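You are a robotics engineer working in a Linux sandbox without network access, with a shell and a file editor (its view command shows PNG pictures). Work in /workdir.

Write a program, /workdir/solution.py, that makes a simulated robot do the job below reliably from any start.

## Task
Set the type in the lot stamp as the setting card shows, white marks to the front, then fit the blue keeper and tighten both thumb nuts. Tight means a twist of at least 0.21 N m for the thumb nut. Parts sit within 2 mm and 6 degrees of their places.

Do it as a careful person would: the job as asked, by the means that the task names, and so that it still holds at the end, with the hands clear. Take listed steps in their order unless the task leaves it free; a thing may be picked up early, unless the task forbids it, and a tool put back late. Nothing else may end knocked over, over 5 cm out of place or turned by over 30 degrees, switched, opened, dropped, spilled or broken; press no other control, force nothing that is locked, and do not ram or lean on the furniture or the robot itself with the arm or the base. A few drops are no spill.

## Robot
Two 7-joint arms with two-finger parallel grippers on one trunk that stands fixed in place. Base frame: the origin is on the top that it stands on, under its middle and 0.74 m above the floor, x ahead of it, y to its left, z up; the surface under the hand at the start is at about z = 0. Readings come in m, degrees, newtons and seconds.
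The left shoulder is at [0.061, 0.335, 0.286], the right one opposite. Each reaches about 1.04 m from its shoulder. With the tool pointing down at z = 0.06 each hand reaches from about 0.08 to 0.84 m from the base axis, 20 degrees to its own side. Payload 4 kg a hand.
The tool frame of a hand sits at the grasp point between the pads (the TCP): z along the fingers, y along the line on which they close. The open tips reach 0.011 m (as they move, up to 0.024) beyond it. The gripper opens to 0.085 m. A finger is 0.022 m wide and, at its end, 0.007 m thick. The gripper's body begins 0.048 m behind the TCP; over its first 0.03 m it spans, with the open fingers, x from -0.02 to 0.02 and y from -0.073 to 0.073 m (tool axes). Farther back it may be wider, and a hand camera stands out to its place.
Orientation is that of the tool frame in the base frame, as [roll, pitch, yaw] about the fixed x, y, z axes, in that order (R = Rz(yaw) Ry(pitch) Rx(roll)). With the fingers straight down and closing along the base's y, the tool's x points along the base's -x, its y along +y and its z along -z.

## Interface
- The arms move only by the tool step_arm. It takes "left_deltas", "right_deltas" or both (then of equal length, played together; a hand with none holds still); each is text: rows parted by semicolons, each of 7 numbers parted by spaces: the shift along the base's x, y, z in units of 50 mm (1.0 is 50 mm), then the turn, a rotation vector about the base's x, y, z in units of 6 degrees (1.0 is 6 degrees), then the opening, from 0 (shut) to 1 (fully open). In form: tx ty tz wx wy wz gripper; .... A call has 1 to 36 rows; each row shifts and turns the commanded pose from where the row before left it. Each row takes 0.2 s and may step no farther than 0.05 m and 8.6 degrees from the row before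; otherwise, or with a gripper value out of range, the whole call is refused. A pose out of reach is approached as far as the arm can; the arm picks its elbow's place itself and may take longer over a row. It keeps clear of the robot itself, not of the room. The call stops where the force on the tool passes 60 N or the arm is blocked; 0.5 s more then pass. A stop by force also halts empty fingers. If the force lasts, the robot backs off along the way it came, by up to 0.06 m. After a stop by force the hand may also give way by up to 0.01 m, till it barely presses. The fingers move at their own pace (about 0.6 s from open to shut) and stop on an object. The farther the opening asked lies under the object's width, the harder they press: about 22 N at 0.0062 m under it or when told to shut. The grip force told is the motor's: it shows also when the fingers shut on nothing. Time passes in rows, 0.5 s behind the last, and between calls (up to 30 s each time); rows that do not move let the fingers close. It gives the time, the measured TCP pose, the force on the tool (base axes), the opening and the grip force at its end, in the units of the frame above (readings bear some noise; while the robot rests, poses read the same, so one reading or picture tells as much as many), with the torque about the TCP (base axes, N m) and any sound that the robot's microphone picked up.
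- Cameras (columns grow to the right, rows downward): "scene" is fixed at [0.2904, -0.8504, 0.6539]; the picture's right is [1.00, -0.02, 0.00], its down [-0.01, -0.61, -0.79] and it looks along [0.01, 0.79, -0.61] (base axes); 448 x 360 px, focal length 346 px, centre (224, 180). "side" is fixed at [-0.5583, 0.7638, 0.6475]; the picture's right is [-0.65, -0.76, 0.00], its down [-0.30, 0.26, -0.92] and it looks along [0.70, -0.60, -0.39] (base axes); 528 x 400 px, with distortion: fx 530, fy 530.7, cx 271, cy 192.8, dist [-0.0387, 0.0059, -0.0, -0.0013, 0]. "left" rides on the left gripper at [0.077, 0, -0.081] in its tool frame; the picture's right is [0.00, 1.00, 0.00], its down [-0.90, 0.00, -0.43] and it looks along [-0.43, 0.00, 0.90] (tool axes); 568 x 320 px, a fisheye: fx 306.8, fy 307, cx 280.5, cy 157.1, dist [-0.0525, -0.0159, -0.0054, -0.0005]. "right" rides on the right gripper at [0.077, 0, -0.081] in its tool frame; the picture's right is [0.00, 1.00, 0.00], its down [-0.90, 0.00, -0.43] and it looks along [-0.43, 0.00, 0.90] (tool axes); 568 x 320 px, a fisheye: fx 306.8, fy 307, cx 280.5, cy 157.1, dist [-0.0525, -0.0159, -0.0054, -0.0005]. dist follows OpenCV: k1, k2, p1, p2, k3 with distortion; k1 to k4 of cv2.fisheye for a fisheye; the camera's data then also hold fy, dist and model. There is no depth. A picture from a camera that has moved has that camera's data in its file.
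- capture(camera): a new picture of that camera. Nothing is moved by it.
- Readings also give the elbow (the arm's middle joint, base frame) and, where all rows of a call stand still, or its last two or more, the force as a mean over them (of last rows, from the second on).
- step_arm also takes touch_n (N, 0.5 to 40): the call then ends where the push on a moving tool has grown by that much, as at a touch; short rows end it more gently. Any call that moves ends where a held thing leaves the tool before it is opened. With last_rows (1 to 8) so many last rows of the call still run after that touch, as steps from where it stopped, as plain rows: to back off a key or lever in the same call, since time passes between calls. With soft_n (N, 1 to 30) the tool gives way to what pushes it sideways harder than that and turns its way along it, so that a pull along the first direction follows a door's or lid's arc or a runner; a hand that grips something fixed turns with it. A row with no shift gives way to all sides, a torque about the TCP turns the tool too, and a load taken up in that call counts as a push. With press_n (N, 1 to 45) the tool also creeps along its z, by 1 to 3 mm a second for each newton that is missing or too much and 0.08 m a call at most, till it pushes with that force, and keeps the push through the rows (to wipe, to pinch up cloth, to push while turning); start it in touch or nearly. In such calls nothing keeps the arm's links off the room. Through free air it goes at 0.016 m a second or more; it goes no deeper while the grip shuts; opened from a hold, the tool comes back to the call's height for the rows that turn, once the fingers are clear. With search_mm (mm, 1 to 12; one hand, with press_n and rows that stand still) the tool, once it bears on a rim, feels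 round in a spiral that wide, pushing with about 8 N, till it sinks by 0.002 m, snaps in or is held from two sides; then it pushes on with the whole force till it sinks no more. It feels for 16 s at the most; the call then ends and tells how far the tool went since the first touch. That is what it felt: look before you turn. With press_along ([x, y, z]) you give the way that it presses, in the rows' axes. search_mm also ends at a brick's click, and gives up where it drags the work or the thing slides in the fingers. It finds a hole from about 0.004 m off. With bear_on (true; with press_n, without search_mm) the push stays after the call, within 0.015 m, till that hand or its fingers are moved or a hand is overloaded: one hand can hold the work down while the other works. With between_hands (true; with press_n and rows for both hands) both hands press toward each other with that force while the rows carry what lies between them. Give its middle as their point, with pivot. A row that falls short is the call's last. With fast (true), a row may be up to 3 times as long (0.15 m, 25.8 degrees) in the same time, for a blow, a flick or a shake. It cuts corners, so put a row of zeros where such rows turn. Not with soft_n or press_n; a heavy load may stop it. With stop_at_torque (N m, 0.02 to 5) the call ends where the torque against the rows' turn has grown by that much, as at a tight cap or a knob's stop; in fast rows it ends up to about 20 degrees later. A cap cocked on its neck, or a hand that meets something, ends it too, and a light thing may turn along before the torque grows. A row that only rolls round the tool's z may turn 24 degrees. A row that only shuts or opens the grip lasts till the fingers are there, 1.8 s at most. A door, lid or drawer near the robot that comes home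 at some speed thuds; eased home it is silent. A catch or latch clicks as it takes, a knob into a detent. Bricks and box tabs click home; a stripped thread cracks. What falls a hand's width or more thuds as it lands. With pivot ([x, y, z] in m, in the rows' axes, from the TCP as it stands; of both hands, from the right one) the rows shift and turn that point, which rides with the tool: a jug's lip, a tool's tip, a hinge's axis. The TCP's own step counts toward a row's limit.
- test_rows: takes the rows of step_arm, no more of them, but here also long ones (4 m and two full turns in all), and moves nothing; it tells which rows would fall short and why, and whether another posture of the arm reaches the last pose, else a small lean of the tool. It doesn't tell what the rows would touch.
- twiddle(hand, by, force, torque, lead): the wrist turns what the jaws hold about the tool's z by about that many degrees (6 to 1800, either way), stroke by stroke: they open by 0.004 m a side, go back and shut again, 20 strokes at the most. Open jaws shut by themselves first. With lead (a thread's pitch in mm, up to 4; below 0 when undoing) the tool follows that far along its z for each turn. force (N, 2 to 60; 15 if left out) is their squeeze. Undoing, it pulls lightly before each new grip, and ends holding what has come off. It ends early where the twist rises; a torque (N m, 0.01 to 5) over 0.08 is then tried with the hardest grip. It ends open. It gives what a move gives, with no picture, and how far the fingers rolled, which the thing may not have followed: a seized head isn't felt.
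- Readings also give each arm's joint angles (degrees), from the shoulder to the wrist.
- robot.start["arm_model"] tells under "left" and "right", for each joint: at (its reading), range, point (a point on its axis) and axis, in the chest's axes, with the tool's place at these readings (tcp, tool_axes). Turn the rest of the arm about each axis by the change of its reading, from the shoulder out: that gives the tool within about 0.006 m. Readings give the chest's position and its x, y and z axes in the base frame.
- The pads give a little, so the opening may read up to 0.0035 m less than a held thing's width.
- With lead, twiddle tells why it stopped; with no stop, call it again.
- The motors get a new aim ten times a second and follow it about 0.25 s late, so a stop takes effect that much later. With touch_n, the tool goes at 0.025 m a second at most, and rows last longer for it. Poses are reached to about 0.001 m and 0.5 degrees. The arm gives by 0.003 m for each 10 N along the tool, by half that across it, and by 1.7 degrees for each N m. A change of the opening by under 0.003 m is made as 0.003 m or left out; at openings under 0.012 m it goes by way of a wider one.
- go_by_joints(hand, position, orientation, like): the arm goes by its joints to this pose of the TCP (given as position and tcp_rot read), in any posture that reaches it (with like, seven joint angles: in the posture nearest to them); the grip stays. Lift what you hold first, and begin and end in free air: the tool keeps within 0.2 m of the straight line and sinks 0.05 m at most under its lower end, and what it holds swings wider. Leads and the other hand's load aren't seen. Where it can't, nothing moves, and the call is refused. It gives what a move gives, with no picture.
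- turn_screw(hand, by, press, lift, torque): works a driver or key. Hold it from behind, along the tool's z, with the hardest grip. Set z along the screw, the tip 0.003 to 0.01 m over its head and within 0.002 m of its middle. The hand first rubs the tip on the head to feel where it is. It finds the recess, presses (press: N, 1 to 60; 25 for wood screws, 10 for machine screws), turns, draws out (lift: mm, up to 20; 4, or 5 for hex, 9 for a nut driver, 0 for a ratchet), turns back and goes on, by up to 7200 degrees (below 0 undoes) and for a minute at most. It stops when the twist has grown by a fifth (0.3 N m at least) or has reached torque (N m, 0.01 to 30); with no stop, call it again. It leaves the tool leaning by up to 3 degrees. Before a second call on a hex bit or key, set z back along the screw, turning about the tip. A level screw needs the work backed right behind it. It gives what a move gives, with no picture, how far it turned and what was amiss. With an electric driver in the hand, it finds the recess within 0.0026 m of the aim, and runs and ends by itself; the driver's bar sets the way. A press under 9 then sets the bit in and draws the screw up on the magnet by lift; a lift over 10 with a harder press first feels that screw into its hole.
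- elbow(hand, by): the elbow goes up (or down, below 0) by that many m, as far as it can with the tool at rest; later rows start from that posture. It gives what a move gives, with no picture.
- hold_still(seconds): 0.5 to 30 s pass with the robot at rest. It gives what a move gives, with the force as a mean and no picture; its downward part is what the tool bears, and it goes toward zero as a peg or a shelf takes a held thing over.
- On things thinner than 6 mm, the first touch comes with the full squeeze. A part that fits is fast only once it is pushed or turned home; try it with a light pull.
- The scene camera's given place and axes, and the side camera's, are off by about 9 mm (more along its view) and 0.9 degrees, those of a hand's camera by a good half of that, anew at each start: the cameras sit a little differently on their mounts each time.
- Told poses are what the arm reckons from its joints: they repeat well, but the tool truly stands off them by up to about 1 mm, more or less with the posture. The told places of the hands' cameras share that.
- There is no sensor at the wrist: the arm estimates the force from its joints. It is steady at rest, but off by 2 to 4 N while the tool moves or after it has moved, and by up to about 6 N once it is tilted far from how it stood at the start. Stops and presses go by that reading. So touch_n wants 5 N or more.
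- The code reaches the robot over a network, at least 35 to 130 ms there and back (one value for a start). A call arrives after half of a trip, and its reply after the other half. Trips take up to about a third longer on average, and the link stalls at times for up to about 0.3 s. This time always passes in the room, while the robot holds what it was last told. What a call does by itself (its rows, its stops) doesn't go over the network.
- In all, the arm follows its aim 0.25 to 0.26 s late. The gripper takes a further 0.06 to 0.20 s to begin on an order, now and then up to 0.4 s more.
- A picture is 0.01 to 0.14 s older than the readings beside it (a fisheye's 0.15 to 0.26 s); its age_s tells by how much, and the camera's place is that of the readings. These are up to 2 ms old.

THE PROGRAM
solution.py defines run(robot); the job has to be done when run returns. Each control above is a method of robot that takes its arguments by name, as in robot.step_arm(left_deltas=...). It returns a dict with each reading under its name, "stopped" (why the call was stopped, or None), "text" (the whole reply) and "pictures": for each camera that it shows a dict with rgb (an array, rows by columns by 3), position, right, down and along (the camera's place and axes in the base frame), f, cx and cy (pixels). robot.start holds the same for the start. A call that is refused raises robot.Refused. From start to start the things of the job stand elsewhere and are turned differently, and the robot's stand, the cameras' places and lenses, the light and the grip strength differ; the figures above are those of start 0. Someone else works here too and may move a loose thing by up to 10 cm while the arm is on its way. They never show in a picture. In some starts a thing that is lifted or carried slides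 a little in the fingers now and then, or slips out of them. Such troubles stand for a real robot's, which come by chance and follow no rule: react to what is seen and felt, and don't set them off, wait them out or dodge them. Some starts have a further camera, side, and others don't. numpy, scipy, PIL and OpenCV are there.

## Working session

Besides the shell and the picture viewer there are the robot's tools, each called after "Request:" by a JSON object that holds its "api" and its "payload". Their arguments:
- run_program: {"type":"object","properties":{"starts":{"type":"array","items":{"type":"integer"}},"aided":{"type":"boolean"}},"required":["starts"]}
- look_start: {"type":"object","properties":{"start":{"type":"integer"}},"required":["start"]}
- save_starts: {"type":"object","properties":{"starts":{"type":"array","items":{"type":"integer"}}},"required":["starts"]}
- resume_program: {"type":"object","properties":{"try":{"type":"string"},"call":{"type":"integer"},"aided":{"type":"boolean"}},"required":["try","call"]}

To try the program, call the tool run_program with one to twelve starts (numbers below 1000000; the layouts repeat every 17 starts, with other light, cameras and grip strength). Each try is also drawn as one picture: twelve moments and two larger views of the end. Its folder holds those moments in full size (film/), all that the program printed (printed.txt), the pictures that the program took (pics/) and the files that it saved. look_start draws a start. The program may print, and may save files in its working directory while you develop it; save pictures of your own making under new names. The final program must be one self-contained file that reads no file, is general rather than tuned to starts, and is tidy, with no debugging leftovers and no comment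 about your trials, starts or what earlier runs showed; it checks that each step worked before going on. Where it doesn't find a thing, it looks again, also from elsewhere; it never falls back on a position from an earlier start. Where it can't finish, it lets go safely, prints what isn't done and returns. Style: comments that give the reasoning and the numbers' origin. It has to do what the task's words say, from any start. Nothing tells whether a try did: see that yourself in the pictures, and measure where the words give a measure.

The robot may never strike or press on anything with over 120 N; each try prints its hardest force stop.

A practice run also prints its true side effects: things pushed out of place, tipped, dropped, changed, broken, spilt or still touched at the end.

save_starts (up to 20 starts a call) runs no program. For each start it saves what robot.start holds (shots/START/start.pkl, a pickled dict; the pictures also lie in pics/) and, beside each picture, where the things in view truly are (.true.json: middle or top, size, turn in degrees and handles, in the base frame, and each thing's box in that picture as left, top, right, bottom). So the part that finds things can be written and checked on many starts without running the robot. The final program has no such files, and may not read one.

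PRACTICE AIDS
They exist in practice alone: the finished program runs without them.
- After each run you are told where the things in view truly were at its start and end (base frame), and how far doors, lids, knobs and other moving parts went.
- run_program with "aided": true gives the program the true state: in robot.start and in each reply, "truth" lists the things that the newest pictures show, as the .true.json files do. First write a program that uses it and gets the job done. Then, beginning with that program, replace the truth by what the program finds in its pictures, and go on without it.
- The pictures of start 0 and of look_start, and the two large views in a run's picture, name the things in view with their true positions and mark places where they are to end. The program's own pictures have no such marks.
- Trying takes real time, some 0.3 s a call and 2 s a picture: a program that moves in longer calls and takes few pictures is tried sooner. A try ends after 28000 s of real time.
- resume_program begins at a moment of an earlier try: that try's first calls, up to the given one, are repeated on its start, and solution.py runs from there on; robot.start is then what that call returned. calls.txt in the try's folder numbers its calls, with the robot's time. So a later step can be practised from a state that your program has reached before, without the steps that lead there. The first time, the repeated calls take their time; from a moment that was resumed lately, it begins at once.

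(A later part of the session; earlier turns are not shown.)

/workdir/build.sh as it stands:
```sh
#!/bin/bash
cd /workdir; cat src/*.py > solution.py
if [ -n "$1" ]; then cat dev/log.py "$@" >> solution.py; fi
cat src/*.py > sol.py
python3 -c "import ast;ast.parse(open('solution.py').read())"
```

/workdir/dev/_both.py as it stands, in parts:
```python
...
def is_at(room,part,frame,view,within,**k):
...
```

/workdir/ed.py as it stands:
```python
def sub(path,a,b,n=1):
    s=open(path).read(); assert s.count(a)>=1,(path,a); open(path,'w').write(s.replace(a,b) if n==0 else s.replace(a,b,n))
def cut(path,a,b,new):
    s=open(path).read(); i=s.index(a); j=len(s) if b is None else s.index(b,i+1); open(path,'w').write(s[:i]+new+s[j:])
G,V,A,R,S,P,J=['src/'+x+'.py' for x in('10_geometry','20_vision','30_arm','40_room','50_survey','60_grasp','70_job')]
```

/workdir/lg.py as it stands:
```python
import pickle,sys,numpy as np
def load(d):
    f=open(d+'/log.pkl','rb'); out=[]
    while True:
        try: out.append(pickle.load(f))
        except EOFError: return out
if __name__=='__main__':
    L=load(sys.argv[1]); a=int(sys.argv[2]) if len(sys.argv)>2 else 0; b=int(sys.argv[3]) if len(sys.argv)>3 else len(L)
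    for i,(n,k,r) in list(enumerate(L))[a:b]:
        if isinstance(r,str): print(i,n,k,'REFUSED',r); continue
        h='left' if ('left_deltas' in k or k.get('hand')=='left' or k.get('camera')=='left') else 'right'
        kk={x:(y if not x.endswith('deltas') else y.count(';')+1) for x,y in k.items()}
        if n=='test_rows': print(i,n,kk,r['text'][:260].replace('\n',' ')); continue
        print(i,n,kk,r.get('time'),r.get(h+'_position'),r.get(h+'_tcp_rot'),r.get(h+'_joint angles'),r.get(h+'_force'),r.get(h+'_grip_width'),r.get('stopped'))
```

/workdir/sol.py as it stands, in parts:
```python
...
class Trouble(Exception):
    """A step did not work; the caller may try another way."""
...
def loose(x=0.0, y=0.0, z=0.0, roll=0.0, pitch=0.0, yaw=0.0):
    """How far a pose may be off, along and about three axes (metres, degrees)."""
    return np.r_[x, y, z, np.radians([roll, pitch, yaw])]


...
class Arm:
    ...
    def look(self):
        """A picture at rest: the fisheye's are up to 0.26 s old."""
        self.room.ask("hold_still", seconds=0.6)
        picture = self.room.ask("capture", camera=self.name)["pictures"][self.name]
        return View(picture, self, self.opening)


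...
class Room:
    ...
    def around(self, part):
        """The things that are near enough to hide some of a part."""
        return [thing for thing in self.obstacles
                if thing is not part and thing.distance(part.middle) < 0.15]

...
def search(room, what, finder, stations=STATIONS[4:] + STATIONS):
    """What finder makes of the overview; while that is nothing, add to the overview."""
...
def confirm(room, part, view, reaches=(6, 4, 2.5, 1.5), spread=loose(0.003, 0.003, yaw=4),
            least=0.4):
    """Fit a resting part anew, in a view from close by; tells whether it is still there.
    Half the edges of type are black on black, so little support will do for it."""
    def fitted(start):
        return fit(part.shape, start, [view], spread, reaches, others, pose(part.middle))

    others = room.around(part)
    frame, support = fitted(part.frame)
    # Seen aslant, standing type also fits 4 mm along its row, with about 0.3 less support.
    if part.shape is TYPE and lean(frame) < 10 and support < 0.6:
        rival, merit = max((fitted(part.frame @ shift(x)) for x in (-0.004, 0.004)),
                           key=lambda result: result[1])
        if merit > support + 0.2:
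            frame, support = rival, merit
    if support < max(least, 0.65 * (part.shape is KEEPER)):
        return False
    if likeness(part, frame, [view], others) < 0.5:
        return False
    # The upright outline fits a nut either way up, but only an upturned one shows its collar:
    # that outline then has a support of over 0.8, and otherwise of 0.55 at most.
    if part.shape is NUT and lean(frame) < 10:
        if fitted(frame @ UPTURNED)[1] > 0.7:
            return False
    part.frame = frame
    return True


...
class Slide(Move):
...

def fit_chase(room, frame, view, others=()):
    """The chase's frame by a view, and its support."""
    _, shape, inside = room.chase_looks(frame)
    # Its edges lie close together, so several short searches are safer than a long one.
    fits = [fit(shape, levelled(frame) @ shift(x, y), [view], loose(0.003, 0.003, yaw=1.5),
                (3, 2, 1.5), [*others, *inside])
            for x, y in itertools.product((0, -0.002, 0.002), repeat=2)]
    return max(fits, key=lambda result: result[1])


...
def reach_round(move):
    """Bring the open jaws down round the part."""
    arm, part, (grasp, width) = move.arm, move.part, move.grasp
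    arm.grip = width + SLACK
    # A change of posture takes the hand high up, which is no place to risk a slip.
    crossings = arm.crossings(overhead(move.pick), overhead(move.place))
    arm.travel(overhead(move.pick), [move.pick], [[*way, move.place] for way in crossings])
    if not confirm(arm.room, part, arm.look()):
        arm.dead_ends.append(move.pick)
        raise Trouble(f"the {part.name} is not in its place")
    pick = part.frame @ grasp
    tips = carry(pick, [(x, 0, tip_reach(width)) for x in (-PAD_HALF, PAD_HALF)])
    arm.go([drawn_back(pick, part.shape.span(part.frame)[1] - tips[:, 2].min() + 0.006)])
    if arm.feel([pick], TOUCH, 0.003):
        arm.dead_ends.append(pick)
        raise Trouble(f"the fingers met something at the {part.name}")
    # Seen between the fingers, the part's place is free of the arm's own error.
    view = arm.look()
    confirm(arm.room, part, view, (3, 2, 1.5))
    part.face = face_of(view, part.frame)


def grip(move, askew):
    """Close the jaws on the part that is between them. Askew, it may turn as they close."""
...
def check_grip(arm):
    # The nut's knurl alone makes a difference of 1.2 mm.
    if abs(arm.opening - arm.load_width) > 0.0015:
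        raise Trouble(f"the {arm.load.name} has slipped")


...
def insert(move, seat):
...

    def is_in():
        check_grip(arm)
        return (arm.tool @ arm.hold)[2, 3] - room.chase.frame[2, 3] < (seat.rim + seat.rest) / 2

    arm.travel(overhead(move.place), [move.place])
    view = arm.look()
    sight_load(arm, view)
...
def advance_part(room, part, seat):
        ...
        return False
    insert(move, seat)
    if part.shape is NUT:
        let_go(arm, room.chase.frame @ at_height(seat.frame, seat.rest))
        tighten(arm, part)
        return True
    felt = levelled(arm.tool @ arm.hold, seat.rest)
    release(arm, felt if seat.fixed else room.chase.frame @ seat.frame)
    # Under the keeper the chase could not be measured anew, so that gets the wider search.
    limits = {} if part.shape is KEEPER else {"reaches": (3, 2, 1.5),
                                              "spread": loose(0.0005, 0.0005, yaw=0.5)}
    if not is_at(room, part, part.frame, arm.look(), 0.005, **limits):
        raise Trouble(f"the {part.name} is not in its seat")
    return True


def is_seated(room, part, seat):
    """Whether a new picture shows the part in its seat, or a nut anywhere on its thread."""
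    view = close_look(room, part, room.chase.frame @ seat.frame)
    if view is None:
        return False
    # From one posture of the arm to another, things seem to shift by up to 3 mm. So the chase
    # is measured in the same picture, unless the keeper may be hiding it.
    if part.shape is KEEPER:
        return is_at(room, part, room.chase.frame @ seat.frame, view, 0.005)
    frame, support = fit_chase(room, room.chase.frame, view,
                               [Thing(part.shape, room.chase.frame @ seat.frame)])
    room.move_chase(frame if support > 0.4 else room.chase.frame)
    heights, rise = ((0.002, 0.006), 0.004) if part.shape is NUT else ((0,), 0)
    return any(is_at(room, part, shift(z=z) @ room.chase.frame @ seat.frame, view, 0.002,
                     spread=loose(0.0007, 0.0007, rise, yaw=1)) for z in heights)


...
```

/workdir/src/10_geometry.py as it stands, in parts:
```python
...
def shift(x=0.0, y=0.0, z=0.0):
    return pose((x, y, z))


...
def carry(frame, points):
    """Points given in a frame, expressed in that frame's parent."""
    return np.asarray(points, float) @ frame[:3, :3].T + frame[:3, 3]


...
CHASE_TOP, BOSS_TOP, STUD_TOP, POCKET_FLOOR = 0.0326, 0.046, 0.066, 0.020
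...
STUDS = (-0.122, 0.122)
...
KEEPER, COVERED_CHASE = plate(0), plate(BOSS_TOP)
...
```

```bash
cd /workdir; cat k5.py; cat k1.py | head -60; cat src/40_room.py; grep -n "def loose" -A14 src/20_vision.py; grep -n "def fit" -A60 src/20_vision.py; grep -n "KEEPER\|BOSS_TOP\|STUD_TOP\|CHASE_TOP" src/10_geometry.py src/60_grasp.py; cat dev/_both.py | head -80
```

```text
import lg,re,sys,glob,pickle,os
from sol import *
class Rb:
    class Refused(Exception): pass
def cases(d):
    L=lg.load(d); T=open(d+'/trace.txt').read().split('\n'); r=Rb(); r.start=L[0][2]; room=Room(r); arms={a.name:a for a in room.arms}
    num=lambda l:int(re.search(r'#(\d+)',l)[1])
    def view(i):
        h=L[i][1]['camera']; return View(L[i][2]['pictures'][h],arms[h],L[i-1][2][h+'_grip_width'])
    a=[i for i,l in enumerate(T) if '== the keeper' in l][0]; b=[i for i,l in enumerate(T) if '== the left thumb' in l][0]
    ch=[l for l in T[:a] if 'locate_chase' in l][-1]; x,y,w=map(float,re.findall(r'-?[\d.]+',ch[ch.index('('):])); ch=flat(x/1000,y/1000,w)
    ins=[i for i in range(a,b) if ' insert (' in T[i]][0]
    idx=[i for i in range(num(T[ins]),num(T[b])+1) if L[i][0]=='capture']
    for h in {L[i][1]['camera'] for i in idx}:
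        n=[num(l) for l in T if 'calibrate '+h in l][-1]; c=[i for i in range(n+1) if L[i][0]=='capture' and L[i][1]['camera']==h][-4:]
        calibrate(arms[h],ch,[view(i) for i in c]); arms[h].mount_doubt=.0012
    return ch,[(i,view(i)) for i in idx]
for d in sys.argv[1:]:
    ch,vs=cases(d); others=[Thing(CHASE,ch)]+[Thing(SPACER if i in(4,9) else TYPE,ch@s.frame) for i,s in enumerate(SEATS[:12])]
    for i,v in vs:
        k=Thing(KEEPER,ch@SEATS[12].frame); out=[]
        for sp,re_ in((loose(.003,.003,yaw=4),(6,4,2.5,1.5)),(loose(.003,.003,.005,2,2,4),(6,4,2.5,1.5))):
            f,s=fit(KEEPER,k.frame,[v],sp,re_,others,pose(k.middle)); g=inverse(ch)@f
            out.append('sup %.2f xyz %s tilt %s'%(s,(g[:3,3]*1000).round(1),np.degrees(g[2,:2]).round(1)))
        print(d[5:],i,'eye %.2f'%v.eye[2],*out,flush=True)
import lg,json,cv2,pickle,os
from sol import *
import sol
class Rb:
    class Refused(Exception): pass
def setup():
    r=Rb(); r.start=lg.load('runs/069_start949004')[0][2]; room=Room(r); L,R=room.arms
    def view(n,op=.085):
        p=json.load(open('runs/068_start949004/pics/%s.json'%n)); p['rgb']=cv2.imread('runs/068_start949004/pics/%s.png'%n)[...,::-1]
        return View(p,L if 'left' in n else R,op)
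    ch=flat(.375,-.13,-90)
    if os.path.exists('k1.pkl'): L.mount_error,R.mount_error,chl,chr_=pickle.load(open('k1.pkl','rb'))
    else:
        chl,s=calibrate(L,ch,[view(n+'_left') for n in('049','056','061','066')]); print(s,chl[:3,3])
        chr_,s=calibrate(R,ch,[view(n+'_right') for n in('020','027','032','039','074','079','083','089')]); print(s,chr_[:3,3])
        pickle.dump((L.mount_error,R.mount_error,chl,chr_),open('k1.pkl','wb'))
    L.mount_doubt=R.mount_doubt=.0012
    room.chase=Thing(CHASE,chr_,'chase'); room.things.append(room.chase)
    for i,seat in enumerate(SEATS[:12]):
        p=Thing(SPACER if i in(4,9) else TYPE,chr_@seat.frame); room.fitted[p]=seat.frame; room.things.append(p)
    return room,view
def d(F): return (F[:3,3]*1000).round(1),round(heading(F),2)
if __name__=='__main__':
    room,view=setup()
    def loc(v):
        outline, guesses = room.chase_looks(room.chase.frame)[0], chase_guesses(room, [v])
        print('bars',[(round(c,2),d(f)) for c,f in find_bars([v],GREY,(.28,.056),CHASE_TOP)[:2]],[(round(c,2),d(f)) for c,f in find_bars([v],BLUE,(.276,.044),KEEPER_TOP)[:2]])
        guesses += [fit(outline, frame, [v], loose(0.01, 0.01, yaw=3), (10, 6))[0] for frame in guesses]
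        rs=[fit_chase(room,g,v) for g in guesses]
        for f,s in rs: print('  ',d(f),round(s,2))
        return max(rs,key=lambda r:r[1])
    f,s=loc(view('470_right')); room.move_chase(f)
    k=Thing(KEEPER,room.chase.frame@SEATS[12].frame,'keeper'); room.things.append(k)
    v=view('499_left',.055)
    for reach,sp in(((3,2,1.5),loose(.0005,.0005,yaw=.5)),((6,4,2.5,1.5),loose(.003,.003,yaw=4)),((3,2,1.5),loose(.002,.002,yaw=.5))):
        f,s=fit(KEEPER,k.frame,[v],sp,reach,room.around(k),pose(k.middle)); print(d(inverse(room.chase.frame)@f),s,likeness(k,f,[v],room.around(k)))
    for y in(-.002,-.001,.001,.002):
        f,s=fit(KEEPER,k.frame@shift(0,y),[v],loose(.0005,.0005,yaw=.5),(3,2,1.5),room.around(k),pose(k.middle)); print(y,d(inverse(room.chase.frame)@f),s)
    loc(view('504_left'))


# --------------------------------------------------------------------------
# What is known of the bench
# --------------------------------------------------------------------------

class Room:
    def __init__(self, robot):
        self.robot, self.readings = robot, dict(robot.start)
        self.walls = []         # tall things that the arm's links must miss too
        self.things = []        # the parts on the bench
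        self.type = []          # every piece of type, whether its place is known or not
        self.chase = None
        self.fitted = {}        # the parts that are in the stamp, with their frames in its frame
        self.overview = []      # pictures from high up
        self.worker = None      # the arm that moved last
        self.arms = [Arm(self, "left"), Arm(self, "right")]
        # As the hand cameras show it: a plate on a pedestal, a mast that leans back from
        # that, and the columns that the arms stand on.
        self.trunk = Thing(Shape(
            [((-0.12, -0.03, 0.088), (0.075, 0.03, 0.109)),
             ((-0.3, -0.025, 0.1), (0.03, 0.025, 0.8))],
            [(0, 0, 0.049, 0, 0.09)] + [(*arm.foot[:2], 0.046, 0, 0.29) for arm in self.arms]),
            np.eye(4))

    def ask(self, control, **arguments):
        """Call the robot and keep its newest readings."""
        try:
            reply = getattr(self.robot, control)(**arguments)
        except self.robot.Refused as refusal:
            raise Trouble(f"{control} was refused: {refusal}") from None
        self.readings.update(reply)
        return reply

    @property
    def hands(self):
        """The arms that can be used, the one at work first."""
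        arms = [arm for arm in self.arms if arm.calibrated] or self.arms
        return sorted(arms, key=lambda arm: arm is not self.worker)

    @property
    def loose_type(self):
        return [piece for piece in self.type if piece not in self.fitted]

    def forget(self, part):
        """The part is no longer at rest where it was."""
        part.origin = part.frame
        self.things = [thing for thing in self.things if thing is not part]

    def note(self, part, frame):
        """The part is at rest there."""
        self.forget(part)
        part.frame = frame
        self.things.append(part)

    def chase_looks(self, frame):
        """The chase's outline, its finer edges and what hides them, if it is at frame.
        Once the row is full its pockets mislead, and once the keeper is on, that is what shows."""
        inside = [Thing(part.shape, frame @ local) for part, local in self.fitted.items()
                  if part.shape is not KEEPER]
        if len(self.fitted) > len(POCKETS):
            return COVERED_CHASE, COVERED_CHASE, inside
        return CHASE_OUTLINE, CHASE if len(inside) < len(POCKETS) else FULL_CHASE, inside

    def move_chase(self, frame):
        """The chase stands loose, and what is fitted goes with it."""
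        self.chase.frame = frame
        for part, local in self.fitted.items():
            part.frame = frame @ local

    @property
    def obstacles(self):
        return [self.trunk, *self.walls, *self.things]

    def around(self, part):
        """The things that are near enough to hide some of a part."""
        return [thing for thing in self.obstacles
                if thing is not part and thing.distance(part.middle) < 0.15]

    def clearance(self, points, ignore=()):
        """The least distance of the points from the bench and what stands on it."""
        points = points.reshape(-1, 3)
        # The bench is level and flat, so a millimetre and a half over it is as good as five.
        lowest = points[:, 2].min()
        least = lowest + 0.0036 if lowest > 0.0014 else 0.0
        least = min(least, self.trunk.distance(points).min() - 0.012)
        for wall in self.walls:
            least = min(least, wall.distance(points).min() - 0.003)
        low = points[points[:, 2] < STUD_TOP + 0.04]
        for thing in self.things:
            near = low[norm(low[:, :2] - thing.middle[:2], axis=1) < thing.shape.radius + 0.04]
            if len(near) and thing not in ignore:
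                least = min(least, thing.distance(near).min())
        return least
178:def loose(x=0.0, y=0.0, z=0.0, roll=0.0, pitch=0.0, yaw=0.0):
179-    """How far a pose may be off, along and about three axes (metres, degrees)."""
180-    return np.r_[x, y, z, np.radians([roll, pitch, yaw])]
181-
182-
183-def support_of(errors, found):
184-    """The share of the visible edge points that lie within a pixel of an edge in the pictures."""
185-    return (np.abs(errors) < 1).sum() / max(sum(edges.expected for edges in found), 20)
186-
187-
188-def fit(shape, frame, views, spread, reaches=(4, 2.5, 1.5, 1.5), others=(), pivot=None):
189-    """Move a shape onto its edges in the views, about a pivot (a pose; its own frame if left
190-    out). Gives the new frame and its support."""
191-    pivot = frame if pivot is None else pivot
192-    local, change = inverse(pivot) @ frame, np.zeros(6)
188:def fit(shape, frame, views, spread, reaches=(4, 2.5, 1.5, 1.5), others=(), pivot=None):
189-    """Move a shape onto its edges in the views, about a pivot (a pose; its own frame if left
190-    out). Gives the new frame and its support."""
191-    pivot = frame if pivot is None else pivot
192-    local, change = inverse(pivot) @ frame, np.zeros(6)
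193-    for reach in reaches:
194-        found = [Edges(view, shape, pivot @ nudge(change) @ local, reach, others)
195-                 for view in views]
196-
197-        def errors(values):
198-            moved = pivot @ nudge(values) @ local
199-            return np.concatenate([edges.errors(moved) for edges in found])
200-
201-        change = adjust(errors, change, spread, reach / 4)
202-    return pivot @ nudge(change) @ local, support_of(errors(change), found)
203-
204-
205-def calibrate(arm, chase, views):
206-    """Find how the arm's camera truly sits on its mount, together with the chase's pose,
207-    from views of the chase from several sides. Gives that pose and the fit's support."""
208-    # The mount is told to about 5 mm and half a degree; twice that leaves it free.
209-    spread = np.r_[loose(0.010, 0.010, 0.015, 1, 1, 1), loose(0.02, 0.02, 0.0002, 0, 0, 5)]
210-    stages = [(CHASE_OUTLINE, 10), (CHASE_OUTLINE, 5), (CHASE, 3), (CHASE, 2), (CHASE, 1.5)]
211-
212-    def errors(values):
213-        return np.concatenate([edges.errors(chase @ nudge(values[6:]),
214-                                            edges.view.told @ nudge(values)) for edges in found])
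215-
216-    # From over half a pocket off the fit settles on the wrong pockets, so it gets nine starts.
217-    results = []
218-    for offset in itertools.product((0, -0.008, 0.008), (0, -0.008, 0.008), [0]):
219-        drift = np.mean([view.told[:3, :3] @ offset for view in views], 0) @ chase[:3, :3]
220-        values = np.r_[offset, 0, 0, 0, drift[:2], 0, 0, 0, 0]
221-        for shape, reach in stages:
222-            arm.mount_error = nudge(values)
223-            found = [Edges(view, shape, chase @ nudge(values[6:]), reach) for view in views]
224-            values = adjust(errors, values, spread, reach / 4)
225-        results.append((support_of(errors(values), found), values))
226-    support, values = max(results, key=lambda result: result[0])
227-    arm.mount_error = nudge(values)
228-    return chase @ nudge(values[6:]), support
229-
230-
231-def find_bars(views, colour, size, level, yaws=range(0, 180, 3), open_back=False):
232-    """Flat rectangles of a colour and size (length, width) at a level, the clearest first,
233-    as (contrast, frame); contrast is 1 for a whole one with other colours all round it.
234-    With open_back the colour may go on behind the rectangle."""
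235-    cell, rim = 0.004, 0.016
236-    (length, width), origin = size, np.array([-0.2, -0.9])
237-    grid = origin + cell * np.stack(np.meshgrid(np.arange(300), np.arange(450)), -1)
238-    points = np.dstack([grid, np.full(grid.shape[:2], level)])
239-    total, weight = 0, 0.1
240-    for view in views:
241-        # Steep, near views are sharper, and less is hidden in them.
242-        trust = norm(points - view.eye, axis=2) ** -4
243-        total = total + trust * view.paint(points, view.shows(colour))
244-        weight = weight + trust * view.paint(points, view.clear)
245-    plan = (total / weight).astype(np.float32)
246-
247-    steps = cell * np.arange(-round(length / cell / 2) - 8, round(length / cell / 2) + 9)
248-    offsets = steps[None] + 1j * steps[:, None]
src/10_geometry.py:188:CHASE_TOP, BOSS_TOP, STUD_TOP, POCKET_FLOOR = 0.0326, 0.046, 0.066, 0.020
src/10_geometry.py:192:    boxes=[block(0.280, 0.056, 0, CHASE_TOP)],
src/10_geometry.py:194:           for post in ((x, 0, 0.0125, 0, BOSS_TOP), (x, 0, 0.004, 0, STUD_TOP))])
src/10_geometry.py:195:CHASE_OUTLINE = Shape(**CHASE_SOLIDS, lines=rectangle(0.280, 0.056, CHASE_TOP), spacing=0.004)
src/10_geometry.py:196:FULL_CHASE = Shape(**CHASE_SOLIDS, lines=rectangle(0.280, 0.056, CHASE_TOP),
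src/10_geometry.py:198:                          for ring in ((BOSS_TOP, 0.0125), (STUD_TOP, 0.004))])
src/10_geometry.py:201:    lines=rectangle(0.280, 0.056, CHASE_TOP)
src/10_geometry.py:202:    + [line for x in POCKETS for line in rectangle(0.0148, 0.0208, CHASE_TOP, x)],
src/10_geometry.py:203:    rings=[(x, 0, BOSS_TOP, 0.0125) for x in STUDS])
src/10_geometry.py:230:KEEPER_WIDTH, KEEPER_THICK = 0.044, 0.008
src/10_geometry.py:231:KEEPER_TOP = BOSS_TOP + KEEPER_THICK
src/10_geometry.py:236:    top = bottom + KEEPER_THICK
src/10_geometry.py:238:                 + [block(0.0345, KEEPER_WIDTH, bottom, top, x=x) for x in (-0.12075, 0.12075)],
src/10_geometry.py:240:                        in rectangle(0.276, KEEPER_WIDTH, z) + rectangle(0.207, 0.017, z)],
src/10_geometry.py:244:KEEPER, COVERED_CHASE = plate(0), plate(BOSS_TOP)
src/10_geometry.py:247:STUD_END = Shape(posts=[(0, 0, 0.004, KEEPER_TOP, STUD_TOP - 0.0004),
src/10_geometry.py:248:                        (0, 0, 0.005, KEEPER_TOP, KEEPER_TOP)])
src/10_geometry.py:259:LEVELS = np.array([0, HOLDER_FLOOR, HOLDER_TOP, POCKET_FLOOR, CHASE_TOP, BOSS_TOP,
src/10_geometry.py:260:                   KEEPER_TOP, POCKET_FLOOR + TYPE_HEIGHT + 0.001])
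src/60_grasp.py:38:    if shape is KEEPER:
src/60_grasp.py:39:        return [kept_above(grasp_at(0, 0, tilt, KEEPER_WIDTH), np.eye(4), TIP_GAP)
src/60_grasp.py:55:    turns = [turn(Z, side) for side in range(0, 360, {NUT: 30, KEEPER: 180}.get(shape, 90))]
src/60_grasp.py:59:    if shape is KEEPER:
src/60_grasp.py:193:    sides = (0, 180) if part.shape is KEEPER else (0, 90, 180, 270)
src/60_grasp.py:224:    lying = [turn(axis, way) for axis in (X, Y) for way in (90, -90) if part.shape is not KEEPER]
src/60_grasp.py:265:    for skew in (0,) if part.shape is KEEPER else (0, 15, -15, 30, -30, 45):

import time as _time
_R=[None]
def _t(): return '%6.1f #%d'%(_R[0].readings['time'],_R[0].robot.n)
def _c(F):
    F=inverse(_R[0].chase.frame)@F; return '(%.1f %.1f %.1f|%.1f %.1f)'%(*(F[:3,3]*1000),heading(F),lean(F))
def _six(F): return '(%.1f %.1f %.1f|%.1f %.1f %.1f)'%(*(F[:3,3]*1000),*np.degrees(difference(np.eye(4),F)[1]))
def _nm(s): return [k for k,v in globals().items() if v is s and k.isupper()][0]
_F=open('trace.txt','w')
def _p(*a): print(*a,file=_F,flush=True)
_print=print
def print(*a,**k):
    _print(*a,**k)
    if 'file' not in k and _R[0]: _p(_t(),'>>>',*a)
def _wrap(name,show,owner=None):
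    f=getattr(owner,name) if owner else globals()[name]
    def g(*a,**k):
        try: r=f(*a,**k)
        except Trouble as e: _p(_t(),name,'TROUBLE',e); raise
        s=show(r,*a,**k)
        if s is not None: _p(_t(),name,s)
        return r
    if owner: setattr(owner,name,g)
    else: globals()[name]=g
_L={}
def _keep(key,i=None):
    def show(r,*a,**k): _L.setdefault(key,[]).append(r if i is None else r[i]); del _L[key][:-4]
    return show
def _last(key): v=_L.pop(key,[]); return key+' '+' '.join('%.2f'%x for x in v)
_wrap('fit',_keep('sup',1)); _wrap('likeness',_keep('like'))
_wrap('find_chase',lambda r,room:(room.chase.frame[:2,3].round(3),round(heading(room.chase.frame))))
_wrap('calibrate',lambda r,arm,c,v,*o:'%s n=%d sup %.2f %s'%(arm.name,len(v),r[1],(arm.mount_error[:3,3]*1000).round(1)))
_wrap('recognise',lambda r,sh,p,v,*a:(_L.clear(),'%s n=%d cov %.2f sup %.2f %s'%(_nm(r[0].shape),len(v),r[1],r[2],_c(r[0].frame)) if r[0] else 'None')[1])
_wrap('sightings',lambda r,room,v,sh:'n=%d '%len(v)+' '.join('%.2f(%.0f %.0f %.0f)'%(s,*(inverse(room.chase.frame)@p)[:3,3]*1000) for s,p in r[:5]) if room.fitted or len(v)!=4 or not any(t.shape in(SPACER,NUT) for t in room.things) else None)
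_wrap('find_stud',lambda r,v,top:'None' if r is None else (r@top[:3,:3]*1000).round(1))
_wrap('look_down',lambda r,room,p,*a:carry(inverse(room.chase.frame),p).round(2))
_wrap('find_keeper',lambda r,*a:_c(r))
_wrap('confirm',lambda r,room,p,*a,**k:'%s %s %s %s'%(r,_c(p.frame),_last('sup'),_last('like')))
_wrap('sight_load',lambda r,arm,*a:'%s hold %s %s %s'%(_c(arm.tool@arm.hold),_six(DOWN@arm.hold),_last('sup'),_last('like')))
_wrap('sight_seat',lambda r,arm,*a:'%s chase %s'%(_last('sup'),(*(_R[0].chase.frame[:2,3]*1000).round(1).tolist(),round(float(heading(_R[0].chase.frame)),2))))
_wrap('lift',lambda r,arm:'hold %s w %.1f'%(_six(DOWN@arm.hold),arm.opening*1000))
_wrap('locate_chase',lambda r,room:'%s %s'%(_last('sup'),(*(_R[0].chase.frame[:2,3]*1000).round(1).tolist(),round(float(heading(_R[0].chase.frame)),2))))
_wrap('next_move',lambda r,room,part,seat:'== %s %s %s %d/%d %s'%(seat.name,part.name,r[0].arm.name,round(slant(r[0].pick)),round(slant(r[0].place)),'' if r[1] is direct_move else 'DETOUR' if r[1] is detour else 'DETOUR drag %s -> %s @%s'%(_c(part.frame),_c(r[0].goal),_six(r[0].grasp.tool))) if _R[0].fitted or seat is SEATS[0] or r[1] is not direct_move or r[0].arm is not room.worker else None)
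_wrap('insert',lambda r,move,seat:'%s F %s'%(_c(move.arm.tool@move.arm.hold),move.arm.reading('force')))
_wrap('wiggle',lambda r,arm,R:'%s %s'%(R,_c(arm.tool@arm.hold)))
for _n in('reach_round','put_down','tighten','free_hand','relocate','install','recover','is_seated'): _wrap(_n,lambda r,*a,_n=_n,**k:None if _n in('reach_round','install') else r or '')
_wrap('call',lambda r,arm,c,**k:'%s %s %s %s'%(arm.name,c,(round(float(k["by"])),k["torque"],r.get('fingers rolled'),arm.reading('position')) if c=='twiddle' else '',r['stopped'] or ''),Arm)
_lsa=linear_sum_assignment
def linear_sum_assignment(S,maximize):
    a,b=_lsa(S,maximize=maximize); tot=S[a,b].sum(); m=[]
    for i,j in zip(a,b):
        S2=S.copy(); S2[i,j]=-9; x,y=_lsa(S2,maximize=True); m.append(tot-S2[x,y].sum())
    _p(_t(),'raw1',np.sort(S[0])[::-1][:3].round(2)); _p(_t(),'scores',S[a,b].round(2),'margins',np.round(m,2)); return a,b
_Room=Room
def Room(robot):
    _R[0]=_Room(_Log(robot)); return _R[0]
def _seat_name(p):
    x,y=carry(inverse(_R[0].chase.frame),p.frame[:3,3])[:2]
    try: return ('KPR??'[round((x-.216)/.042)] if x>0 else ('12345' if y<-.03 else '7CFGJ')[round((x+.384)/.042)])
    except IndexError: return '?'
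_wrap('survey',lambda r,room:''.join('_' if p.shape is SPACER else _seat_name(p)+('' if p.frame[:3,0]@room.chase.frame[:3,0]>0 else '!') for p in r[:12]))
_wrap('find_front',lambda r,room,p,v:'%s %.2f %s'%(_c(p.frame),marking(p.frame,v,room.around(p)),p.tumbled) if room.fitted or p.tumbled or marking(p.frame,v,room.around(p))<.09 or p.frame[:3,0]@room.chase.frame[:3,0]<0 else None)
_wrap('follow_face',_keep('like',1))
_wrap('sight_nut',lambda r,room,nut,v:'%s %s %s %s'%(r,_c(nut.frame),_last('sup'),_last('like')))
_wrap('check_row',lambda r,room:' '.join(_M))
_M=[]
_wrap('marking',lambda r,f,v,o:_M.append('%s/%.2f'%(_last('like')[-4:],r)) if len(_R[0].fitted)==12 else None)
_wrap('look_at_front',lambda r,room,f:'%s %.2f'%(r.arm.name,faces(r,f@MARK)) if r else 'None')
_wrap('roll_call',lambda r,room:'missing %s'%[_c(p.frame) for p in r])
_wrap('identify',lambda r,room,p:'%s %s'%(_c(p.frame),p.tumbled))
_wrap('seek',lambda r,room,p:_c(p.frame))

# false alarms in the program's own checks
import random as _random
_N=collections.Counter(); _rng=_random.Random()
_is_at=is_at
def is_at(room,part,frame,view,within,**k):
    import sys
    if sys._getframe(1).f_code.co_name=='advance_part':
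        _N['seat',id(part)]+=1
```

```bash
cd /workdir; rm -rf src_bak13; cp -r src src_bak13
cat > e.py <<'EOF'
from ed import *
sub(J,'''    def is_in():
        check_grip(arm)
        return (arm.tool @ arm.hold)[2, 3] - room.chase.frame[2, 3] < (seat.rim + seat.rest) / 2
''','''    def is_in():
        check_grip(arm)
        # Past the studs' ends the keeper can still catch on the type, 7 mm over its bosses.
        ledge = seat.rest + 0.007 if part.shape is KEEPER else seat.rim
        return (arm.tool @ arm.hold)[2, 3] - room.chase.frame[2, 3] < (ledge + seat.rest) / 2
''')
sub(J,'''    # Under the keeper the chase could not be measured anew, so that gets the wider search.
    limits = {} if part.shape is KEEPER else {"reaches": (3, 2, 1.5),
                                              "spread": loose(0.0005, 0.0005, yaw=0.5)}
    if not is_at(room, part, part.frame, arm.look(), 0.005, **limits):
        raise Trouble(f"the {part.name} is not in its seat")
''','''    view = arm.look()
    if not (is_down(room, part, view) if part.shape is KEEPER else
            is_at(room, part, part.frame, view, 0.005, reaches=(3, 2, 1.5),
                  spread=loose(0.0005, 0.0005, yaw=0.5))):
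        raise Trouble(f"the {part.name} is not in its seat")
''')
sub(J,'''        return is_at(room, part, room.chase.frame @ seat.frame, view, 0.005)
''','''        return is_down(room, part, view)
''')
sub(J,'''def fit_chase(room, frame, view, others=()):''','''def is_down(room, keeper, view):
    """Whether a view shows the keeper on the chase with both ends on their bosses. Caught on the
    type, one end is 5 mm or more too high; a picture tells that to about 1 mm."""
    seat = room.chase.frame @ shift(z=BOSS_TOP)
    return (is_at(room, keeper, seat, view, 0.012)
            and carry(keeper.frame, [(x, 0, 0) for x in STUDS])[:, 2].max() < seat[2, 3] + 0.003)


def fit_chase(room, frame, view, others=()):''')
sub(S,'''    others = room.around(part)
    frame, support = fitted(part.frame)
    # Seen aslant''','''    # Up on the chase the keeper may be caught high and aslant.
    if part.shape is KEEPER and part.frame[2, 3] > CHASE_TOP:
        spread = spread + loose(z=0.005, roll=2, pitch=2)
    others = room.around(part)
    frame, support = fitted(part.frame)
    # Seen aslant''')
EOF
python3 e.py; ./build.sh; python3 lint.py; sed -n 80,140p dev/_both.py; grep -n "== the keeper" -A45 runs/070_start15/trace.txt | cut -c1-170; sed -n 205,246p src/10_geometry.py
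```

```text
unused local match cover
2661 lines
        _N['seat',id(part)]+=1
        if _N['seat',id(part)]==1 and (part.shape is KEEPER or _rng.random()<.25 or len(room.fitted)==11): _p(_t(),'ALARM seat'); return False
    if sys._getframe(1).f_code.co_name=='is_seated':
        _N['seated',id(part)]+=1
        if _N['seated',id(part)]==1 and _rng.random()<(.5 if part.shape in (KEEPER,NUT) else .3): _p(_t(),'ALARM seated'); return False
    return _is_at(room,part,frame,view,within,**k)
_sight_nut=sight_nut
def sight_nut(room,nut,view):
    _N['nut',id(nut)]+=1
    if _N['nut',id(nut)]==1: _N['when',id(nut)]=_rng.choice((1,2,3,4))
    r=_sight_nut(room,nut,view)
    if _N['nut',id(nut)]==_N['when',id(nut)]: _p(_t(),'ALARM nut'); return False
    return r
_sight_load=sight_load
def sight_load(arm,view):
    _N['load',id(arm.load)]+=1
    if _N['load',id(arm.load)]==2 and _rng.random()<(.4 if arm.load.shape in(KEEPER,NUT) else .06): _p(_t(),'ALARM load'); raise Trouble('ALARM shifted')
    return _sight_load(arm,view)
179: 856.2 #511 next_move == the keeper keeper right 0/0 
180- 862.8 #515 confirm True (-15.6 -165.7 0.0|-173.2 0.0) sup 0.88 like 0.98
181- 867.1 #519 confirm True (-15.7 -165.3 0.0|-173.2 0.0) sup 0.83 like 0.97
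182- 871.9 #522 lift hold (0.1 -0.0 -23.8|0.0 -0.1 0.0) w 44.1
183- 879.9 #526 sight_load (0.4 0.7 102.9|0.2 0.2) hold (0.1 0.1 -23.8|0.0 0.1 0.1) sup 0.76 like 0.98
184- 879.9 #526 sight_seat sup  chase (375.2, -29.8, -89.92)
185- 882.5 #529 sight_load (0.0 -0.3 69.8|0.2 0.3) hold (0.1 0.1 -23.8|0.0 0.2 0.1) sup 0.75 like 0.98
186- 882.5 #529 sight_seat sup  chase (375.2, -29.8, -89.92)
187- 885.5 #530 insert (-0.0 -0.0 53.4|0.0 0.1) F [0.3, -1.7, -0.5]
188- 889.5 #534 ALARM seat
189- 889.5 #534 >>> Trying again for the keeper: the keeper is not in its seat.
190- 890.5 #535 free_hand 
191- 896.1 #539 ALARM seated
192- 896.1 #539 is_seated 
193- 898.9 #543 confirm True (0.4 1.4 46.0|-0.7 0.0) sup 0.71 like 0.98
194- 898.9 #543 recover 
195- 902.0 #547 locate_chase sup 0.58 0.60 0.61 0.60 (375.0, -30.7, -90.14)
196: 902.0 #547 next_move == the keeper keeper right 0/0 
197- 908.6 #551 confirm True (0.7 0.3 46.0|-0.0 0.0) sup 0.67 like 0.96
198- 912.5 #555 confirm False (0.7 0.3 46.0|-0.0 0.0) sup 0.52 like 
199- 916.4 #558 lift hold (0.2 -0.0 -23.0|0.0 -0.0 0.0) w 44.1
200- 919.4 #562 sight_load (0.4 0.0 102.5|-0.1 0.3) hold (0.2 0.1 -23.0|0.0 -0.3 0.1) sup 0.65 0.56 0.55 0.41 like 0.94
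201- 919.4 #562 sight_seat sup  chase (375.0, -30.7, -90.14)
202- 922.1 #565 sight_load (0.4 0.3 70.7|-0.3 0.5) hold (0.2 0.2 -23.0|-0.0 -0.5 -0.1) sup 0.62 like 0.96
203- 922.1 #565 sight_seat sup  chase (375.0, -30.7, -90.14)
204- 926.2 #566 insert (0.4 0.4 46.4|0.0 0.4) F [2.3, -2.1, -0.6]
205- 930.1 #570 confirm False (0.0 0.0 46.0|-0.0 0.0) sup 0.54 like 
206- 930.1 #570 >>> Trying again for the keeper: the keeper is not in its seat.
207- 931.3 #571 free_hand 
208- 936.9 #575 confirm True (-0.9 1.7 46.0|-0.3 0.0) sup 0.73 like 0.97
209- 936.9 #575 is_seated True
210- 936.9 #575 recover True
211- 936.9 #575 next_move == the left thumb nut thumb nut right 0/0 
212- 945.7 #579 confirm True (198.9 -65.8 0.0|87.7 0.0) sup 0.98 0.53 like 0.99
213- 949.8 #583 confirm True (199.4 -65.6 0.0|87.8 0.0) sup 0.98 0.30 like 1.00
214- 954.3 #586 lift hold (-0.7 -0.0 -31.6|0.0 -0.0 0.0) w 27.7
215- 960.5 #590 sight_load (-122.6 -0.0 93.4|0.2 0.2) hold (-0.7 -0.1 -31.6|0.0 -0.2 0.0) sup 0.98 like 1.00
216- 960.5 #590 find_stud [-5.  -0.5  0. ]
217- 960.5 #590 sight_seat sup  chase (374.5, -25.7, -90.14)
218- 962.9 #593 sight_load (-121.2 0.5 69.3|0.2 0.4) hold (-0.7 -0.1 -31.6|-0.0 -0.4 0.0) sup 0.98 like 1.00
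219- 971.0 #595 wiggle 0.0014 (-122.7 0.9 66.0|-0.1 0.0)
220- 973.7 #599 sight_load (-122.6 -0.3 70.1|-0.1 0.3) hold (-0.7 -0.0 -31.6|-0.0 -0.5 0.0) sup 1.00 like 1.00
221- 982.1 #601 wiggle 0.0028 (-122.6 -0.5 65.7|-0.3 0.2)
222- 982.1 #601 insert TROUBLE the thumb nut does not go into its place
223- 982.1 #601 >>> Trying again for the left thumb nut: the thumb nut does not go into its place.
224- 997.0 #610 put_down 
225- 998.9 #611 free_hand 
226-1010.5 #616 locate_chase sup 0.63 0.76 0.76 0.60 (379.7, -21.2, -91.92)
227-1017.5 #620 confirm True (-111.4 -108.1 0.0|1.1 0.0) sup 1.00 0.54 like 0.98
228-1017.5 #620 recover 
229-1017.5 #620 next_move == the left thumb nut thumb nut right 0/0 
230-1020.4 #624 confirm True (-111.3 -108.0 0.0|1.1 0.0) sup 1.00 0.59 like 1.00
231-1024.5 #628 confirm True (-111.8 -108.1 0.0|0.8 0.0) sup 1.00 0.29 like 1.00
232-1029.3 #631 lift hold (-0.9 -0.0 -31.4|0.0 0.1 -0.0) w 27.7
233-1033.1 #635 sight_load (-122.2 0.4 93.5|0.1 0.3) hold (-0.6 0.1 -31.4|0.0 -0.1 -0.0) sup 0.98 like 1.00
234-1033.1 #635 find_stud None
235-1033.1 #635 sight_seat TROUBLE the chase is not in its place
236-1033.1 #635 insert TROUBLE the chase is not in its place
237-1033.1 #635 >>> Trying again for the left thumb nut: the chase is not in its place.
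238-1047.4 #644 put_down 
239-1049.4 #645 free_hand 
240-1055.0 #649 locate_chase sup 0.59 0.74 0.74 0.58 (379.4, -21.3, -91.8)
241-1061.9 #653 confirm True (-120.3 -100.0 0.0|0.2 0.0) sup 1.00 0.56 like 0.97
SHANK = (0.014, 0.020, 0.026)       # of type and spacers: along the row, across it, height
HEAD_WIDTH = 0.015


def slug(height):
    """A piece of type or a spacer: a shank with two shoulders and a narrower head."""
    thick, wide, shoulder = SHANK
    half = [(wide / 2, 0), (wide / 2, shoulder), (HEAD_WIDTH / 2, shoulder),
            (HEAD_WIDTH / 2, height)]
    profile = half + [(-y, z) for y, z in half[::-1]]
    lines = [((-thick / 2, y, z), (thick / 2, y, z)) for y, z in profile]
    lines += [((x, *a), (x, *b)) for a, b in zip(profile, profile[1:] + profile[:1])
              for x in (-thick / 2, thick / 2)]
    return Shape([block(thick, wide, 0, shoulder), block(thick, HEAD_WIDTH, 0, height)],
                 lines=lines, spacing=0.0015)


TYPE_HEIGHT, SPACER_HEIGHT = 0.038, 0.034
TYPE, SPACER = slug(TYPE_HEIGHT), slug(SPACER_HEIGHT)

HOLDER_FLOOR, HOLDER_TOP = 0.008, 0.016
HOLDER_SEATS = (np.arange(5) - 2) * 0.042
HOLDER = Shape([block(0.206, 0.040, 0, HOLDER_TOP)], spacing=0.004,
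               lines=rectangle(0.206, 0.040, HOLDER_TOP) + rectangle(0.206, 0.040, 0))

KEEPER_WIDTH, KEEPER_THICK = 0.044, 0.008
KEEPER_TOP = BOSS_TOP + KEEPER_THICK


def plate(bottom):
    """The keeper: a bar with a slot for the heads of the type and a hole for each stud."""
    top = bottom + KEEPER_THICK
    return Shape([block(0.276, 0.0135, bottom, top, y=y) for y in (-0.01525, 0.01525)]
                 + [block(0.0345, KEEPER_WIDTH, bottom, top, x=x) for x in (-0.12075, 0.12075)],
                 lines=[line for z in (bottom, top) for line
                        in rectangle(0.276, KEEPER_WIDTH, z) + rectangle(0.207, 0.017, z)],
                 rings=[(x, 0, top, 0.0052) for x in STUDS])


KEEPER, COVERED_CHASE = plate(0), plate(BOSS_TOP)

# What shows of a stud once the keeper is on: its end, and the hole that it comes out of.
```

```bash
cd /workdir; export OMP_NUM_THREADS=1 OPENBLAS_NUM_THREADS=1; cat sol.py | head -20; sed -i 's/for sp,re_ in((loose(.003,.003,yaw=4),(6,4,2.5,1.5)),(loose(.003,.003,.005,2,2,4),(6,4,2.5,1.5))):/for sp,re_ in((loose(.003,.003,.005,2,2,4),(6,4,2.5,1.5)),(loose(.001,.002,.005,1,2,1),(10,6,4,2.5,1.5))):/' k5.py; (timeout 250 python3 k5.py runs/070_start15 > o1.txt 2>&1 &  timeout 250 python3 k5.py $(ls -d runs/070_start* | grep -v start15 | head -3) > o2.txt 2>&1; wait); cut -c1-200 o1.txt o2.txt
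```

```text
"""Set the lot stamp: type and spacers as the card shows, then keeper and thumb nuts."""

import collections
import functools
import heapq
import itertools

import cv2
import numpy as np
from numpy.linalg import norm
from scipy.optimize import linear_sum_assignment
from scipy.spatial.transform import Rotation


class Trouble(Exception):
    """A step did not work; the caller may try another way."""


# --------------------------------------------------------------------------
# Poses: 4 x 4 matrices, lengths in metres, angles in degrees
070_start15 534 eye 0.19 sup 0.96 xyz [ 8.5  0.2 50.7] tilt [-1.8  1.9] sup 0.99 xyz [-1.3  0.3 51.4] tilt [-2.2  2.8]
070_start15 539 eye 0.24 sup 0.98 xyz [ 0.5 -0.  51.5] tilt [-2.6 -0.2] sup 0.97 xyz [ 0.2  0.  51.4] tilt [-2.4 -0.2]
070_start15 543 eye 0.24 sup 0.98 xyz [ 0.3 -0.1 51.6] tilt [-2.6 -0. ] sup 0.98 xyz [ 0.1 -0.1 51.6] tilt [-2.4  0. ]
070_start15 547 eye 0.23 sup 0.87 xyz [ 3.9  3.4 47.7] tilt [-2.6  1.9] sup 0.97 xyz [ 0.3  0.2 51.8] tilt [-2.4  0.1]
070_start15 551 eye 0.21 sup 0.92 xyz [10.6 -0.5 51.1] tilt [-1.7 -2.3] sup 0.89 xyz [ 4.5 -0.5 51.4] tilt [-1.1 -2.2]
070_start15 555 eye 0.15 sup 0.95 xyz [-0.1  0.1 51.8] tilt [-3.  1.] sup 0.95 xyz [-0.2  0.1 51.7] tilt [-2.7  1.1]
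070_start15 562 eye 0.21 sup 0.47 xyz [ 4.4 -0.6 59.2] tilt [ 2.7 -1.5] sup 0.45 xyz [ 3.3 -0.  58.3] tilt [2.7 1.6]
070_start15 565 eye 0.18 sup 0.48 xyz [ 0.  -0.4 54.7] tilt [-0.9 -2.3] sup 0.51 xyz [-0.  -0.  59.4] tilt [-0.1  1.1]
070_start15 570 eye 0.18 sup 0.99 xyz [-0.1 -0.1 51.2] tilt [-2.5 -1. ] sup 0.98 xyz [-0.1 -0.1 51.1] tilt [-2.2 -1. ]
070_start15 575 eye 0.24 sup 0.98 xyz [ 0.1  0.1 51.6] tilt [-2.7 -0.1] sup 0.98 xyz [-0.1  0.1 51.5] tilt [-2.5 -0.1]
070_start1 645 eye 0.18 sup 0.99 xyz [ 0.   0.  45.8] tilt [0.2 0.1] sup 0.99 xyz [ 0.   0.  45.8] tilt [0.1 0. ]
070_start1 651 eye 0.24 sup 0.99 xyz [-0.6  0.7 46. ] tilt [-0.1 -0.7] sup 0.99 xyz [-0.6  0.7 46.1] tilt [-0.1 -0.7]
070_start1 655 eye 0.24 sup 0.99 xyz [-0.3  0.5 45.9] tilt [-0. -1.] sup 0.99 xyz [-0.3  0.5 45.9] tilt [-0. -1.]
070_start1 659 eye 0.23 sup 1.00 xyz [-0.4  0.7 45.8] tilt [-0.  -0.4] sup 1.00 xyz [-0.4  0.7 45.8] tilt [-0.  -0.5]
070_start1 664 eye 0.21 sup 1.00 xyz [-0.3  0.2 45.8] tilt [-0.1  0.4] sup 1.00 xyz [-0.3  0.2 45.8] tilt [-0.1  0.5]
070_start1 668 eye 0.15 sup 0.96 xyz [ 0.   0.1 45.8] tilt [ 0.1 -0.5] sup 0.97 xyz [ 0.   0.1 45.7] tilt [ 0.1 -0.5]
070_start1 675 eye 0.21 sup 0.47 xyz [ 4.5 -0.6 59.8] tilt [ 2.  -1.8] sup 0.46 xyz [ 2.2 -0.6 59.9] tilt [ 1.1 -1.8]
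070_start1 678 eye 0.17 sup 0.52 xyz [ 0.  -0.7 57.2] tilt [-0.7 -2.4] sup 0.80 xyz [-0.  -0.4 67.3] tilt [ 0.3 -4.3]
070_start1 683 eye 0.18 sup 0.98 xyz [ 0.   0.2 45.8] tilt [ 0.1 -0.3] sup 0.98 xyz [ 0.   0.2 45.8] tilt [ 0.1 -0.3]
070_start10 760 eye 0.19 sup 0.99 xyz [-0.   1.3 45.2] tilt [-0.5  0.2] sup 1.00 xyz [ 0.8  1.4 45.2] tilt [-0.5  0.3]
070_start10 765 eye 0.25 sup 0.99 xyz [ 0.4  0.5 45. ] tilt [-0.1 -0.4] sup 0.99 xyz [ 0.4  0.5 45. ] tilt [-0.1 -0.3]
070_start12 704 eye 0.19 sup 1.00 xyz [-0.   0.7 44.6] tilt [-0.2  0.2] sup 1.00 xyz [-0.   0.7 44.6] tilt [-0.1  0.2]
070_start12 709 eye 0.24 sup 0.96 xyz [-0.8  0.7 45.2] tilt [-0.2 -0.4] sup 0.97 xyz [-0.6  0.7 45.3] tilt [-0.3 -0.5]
```

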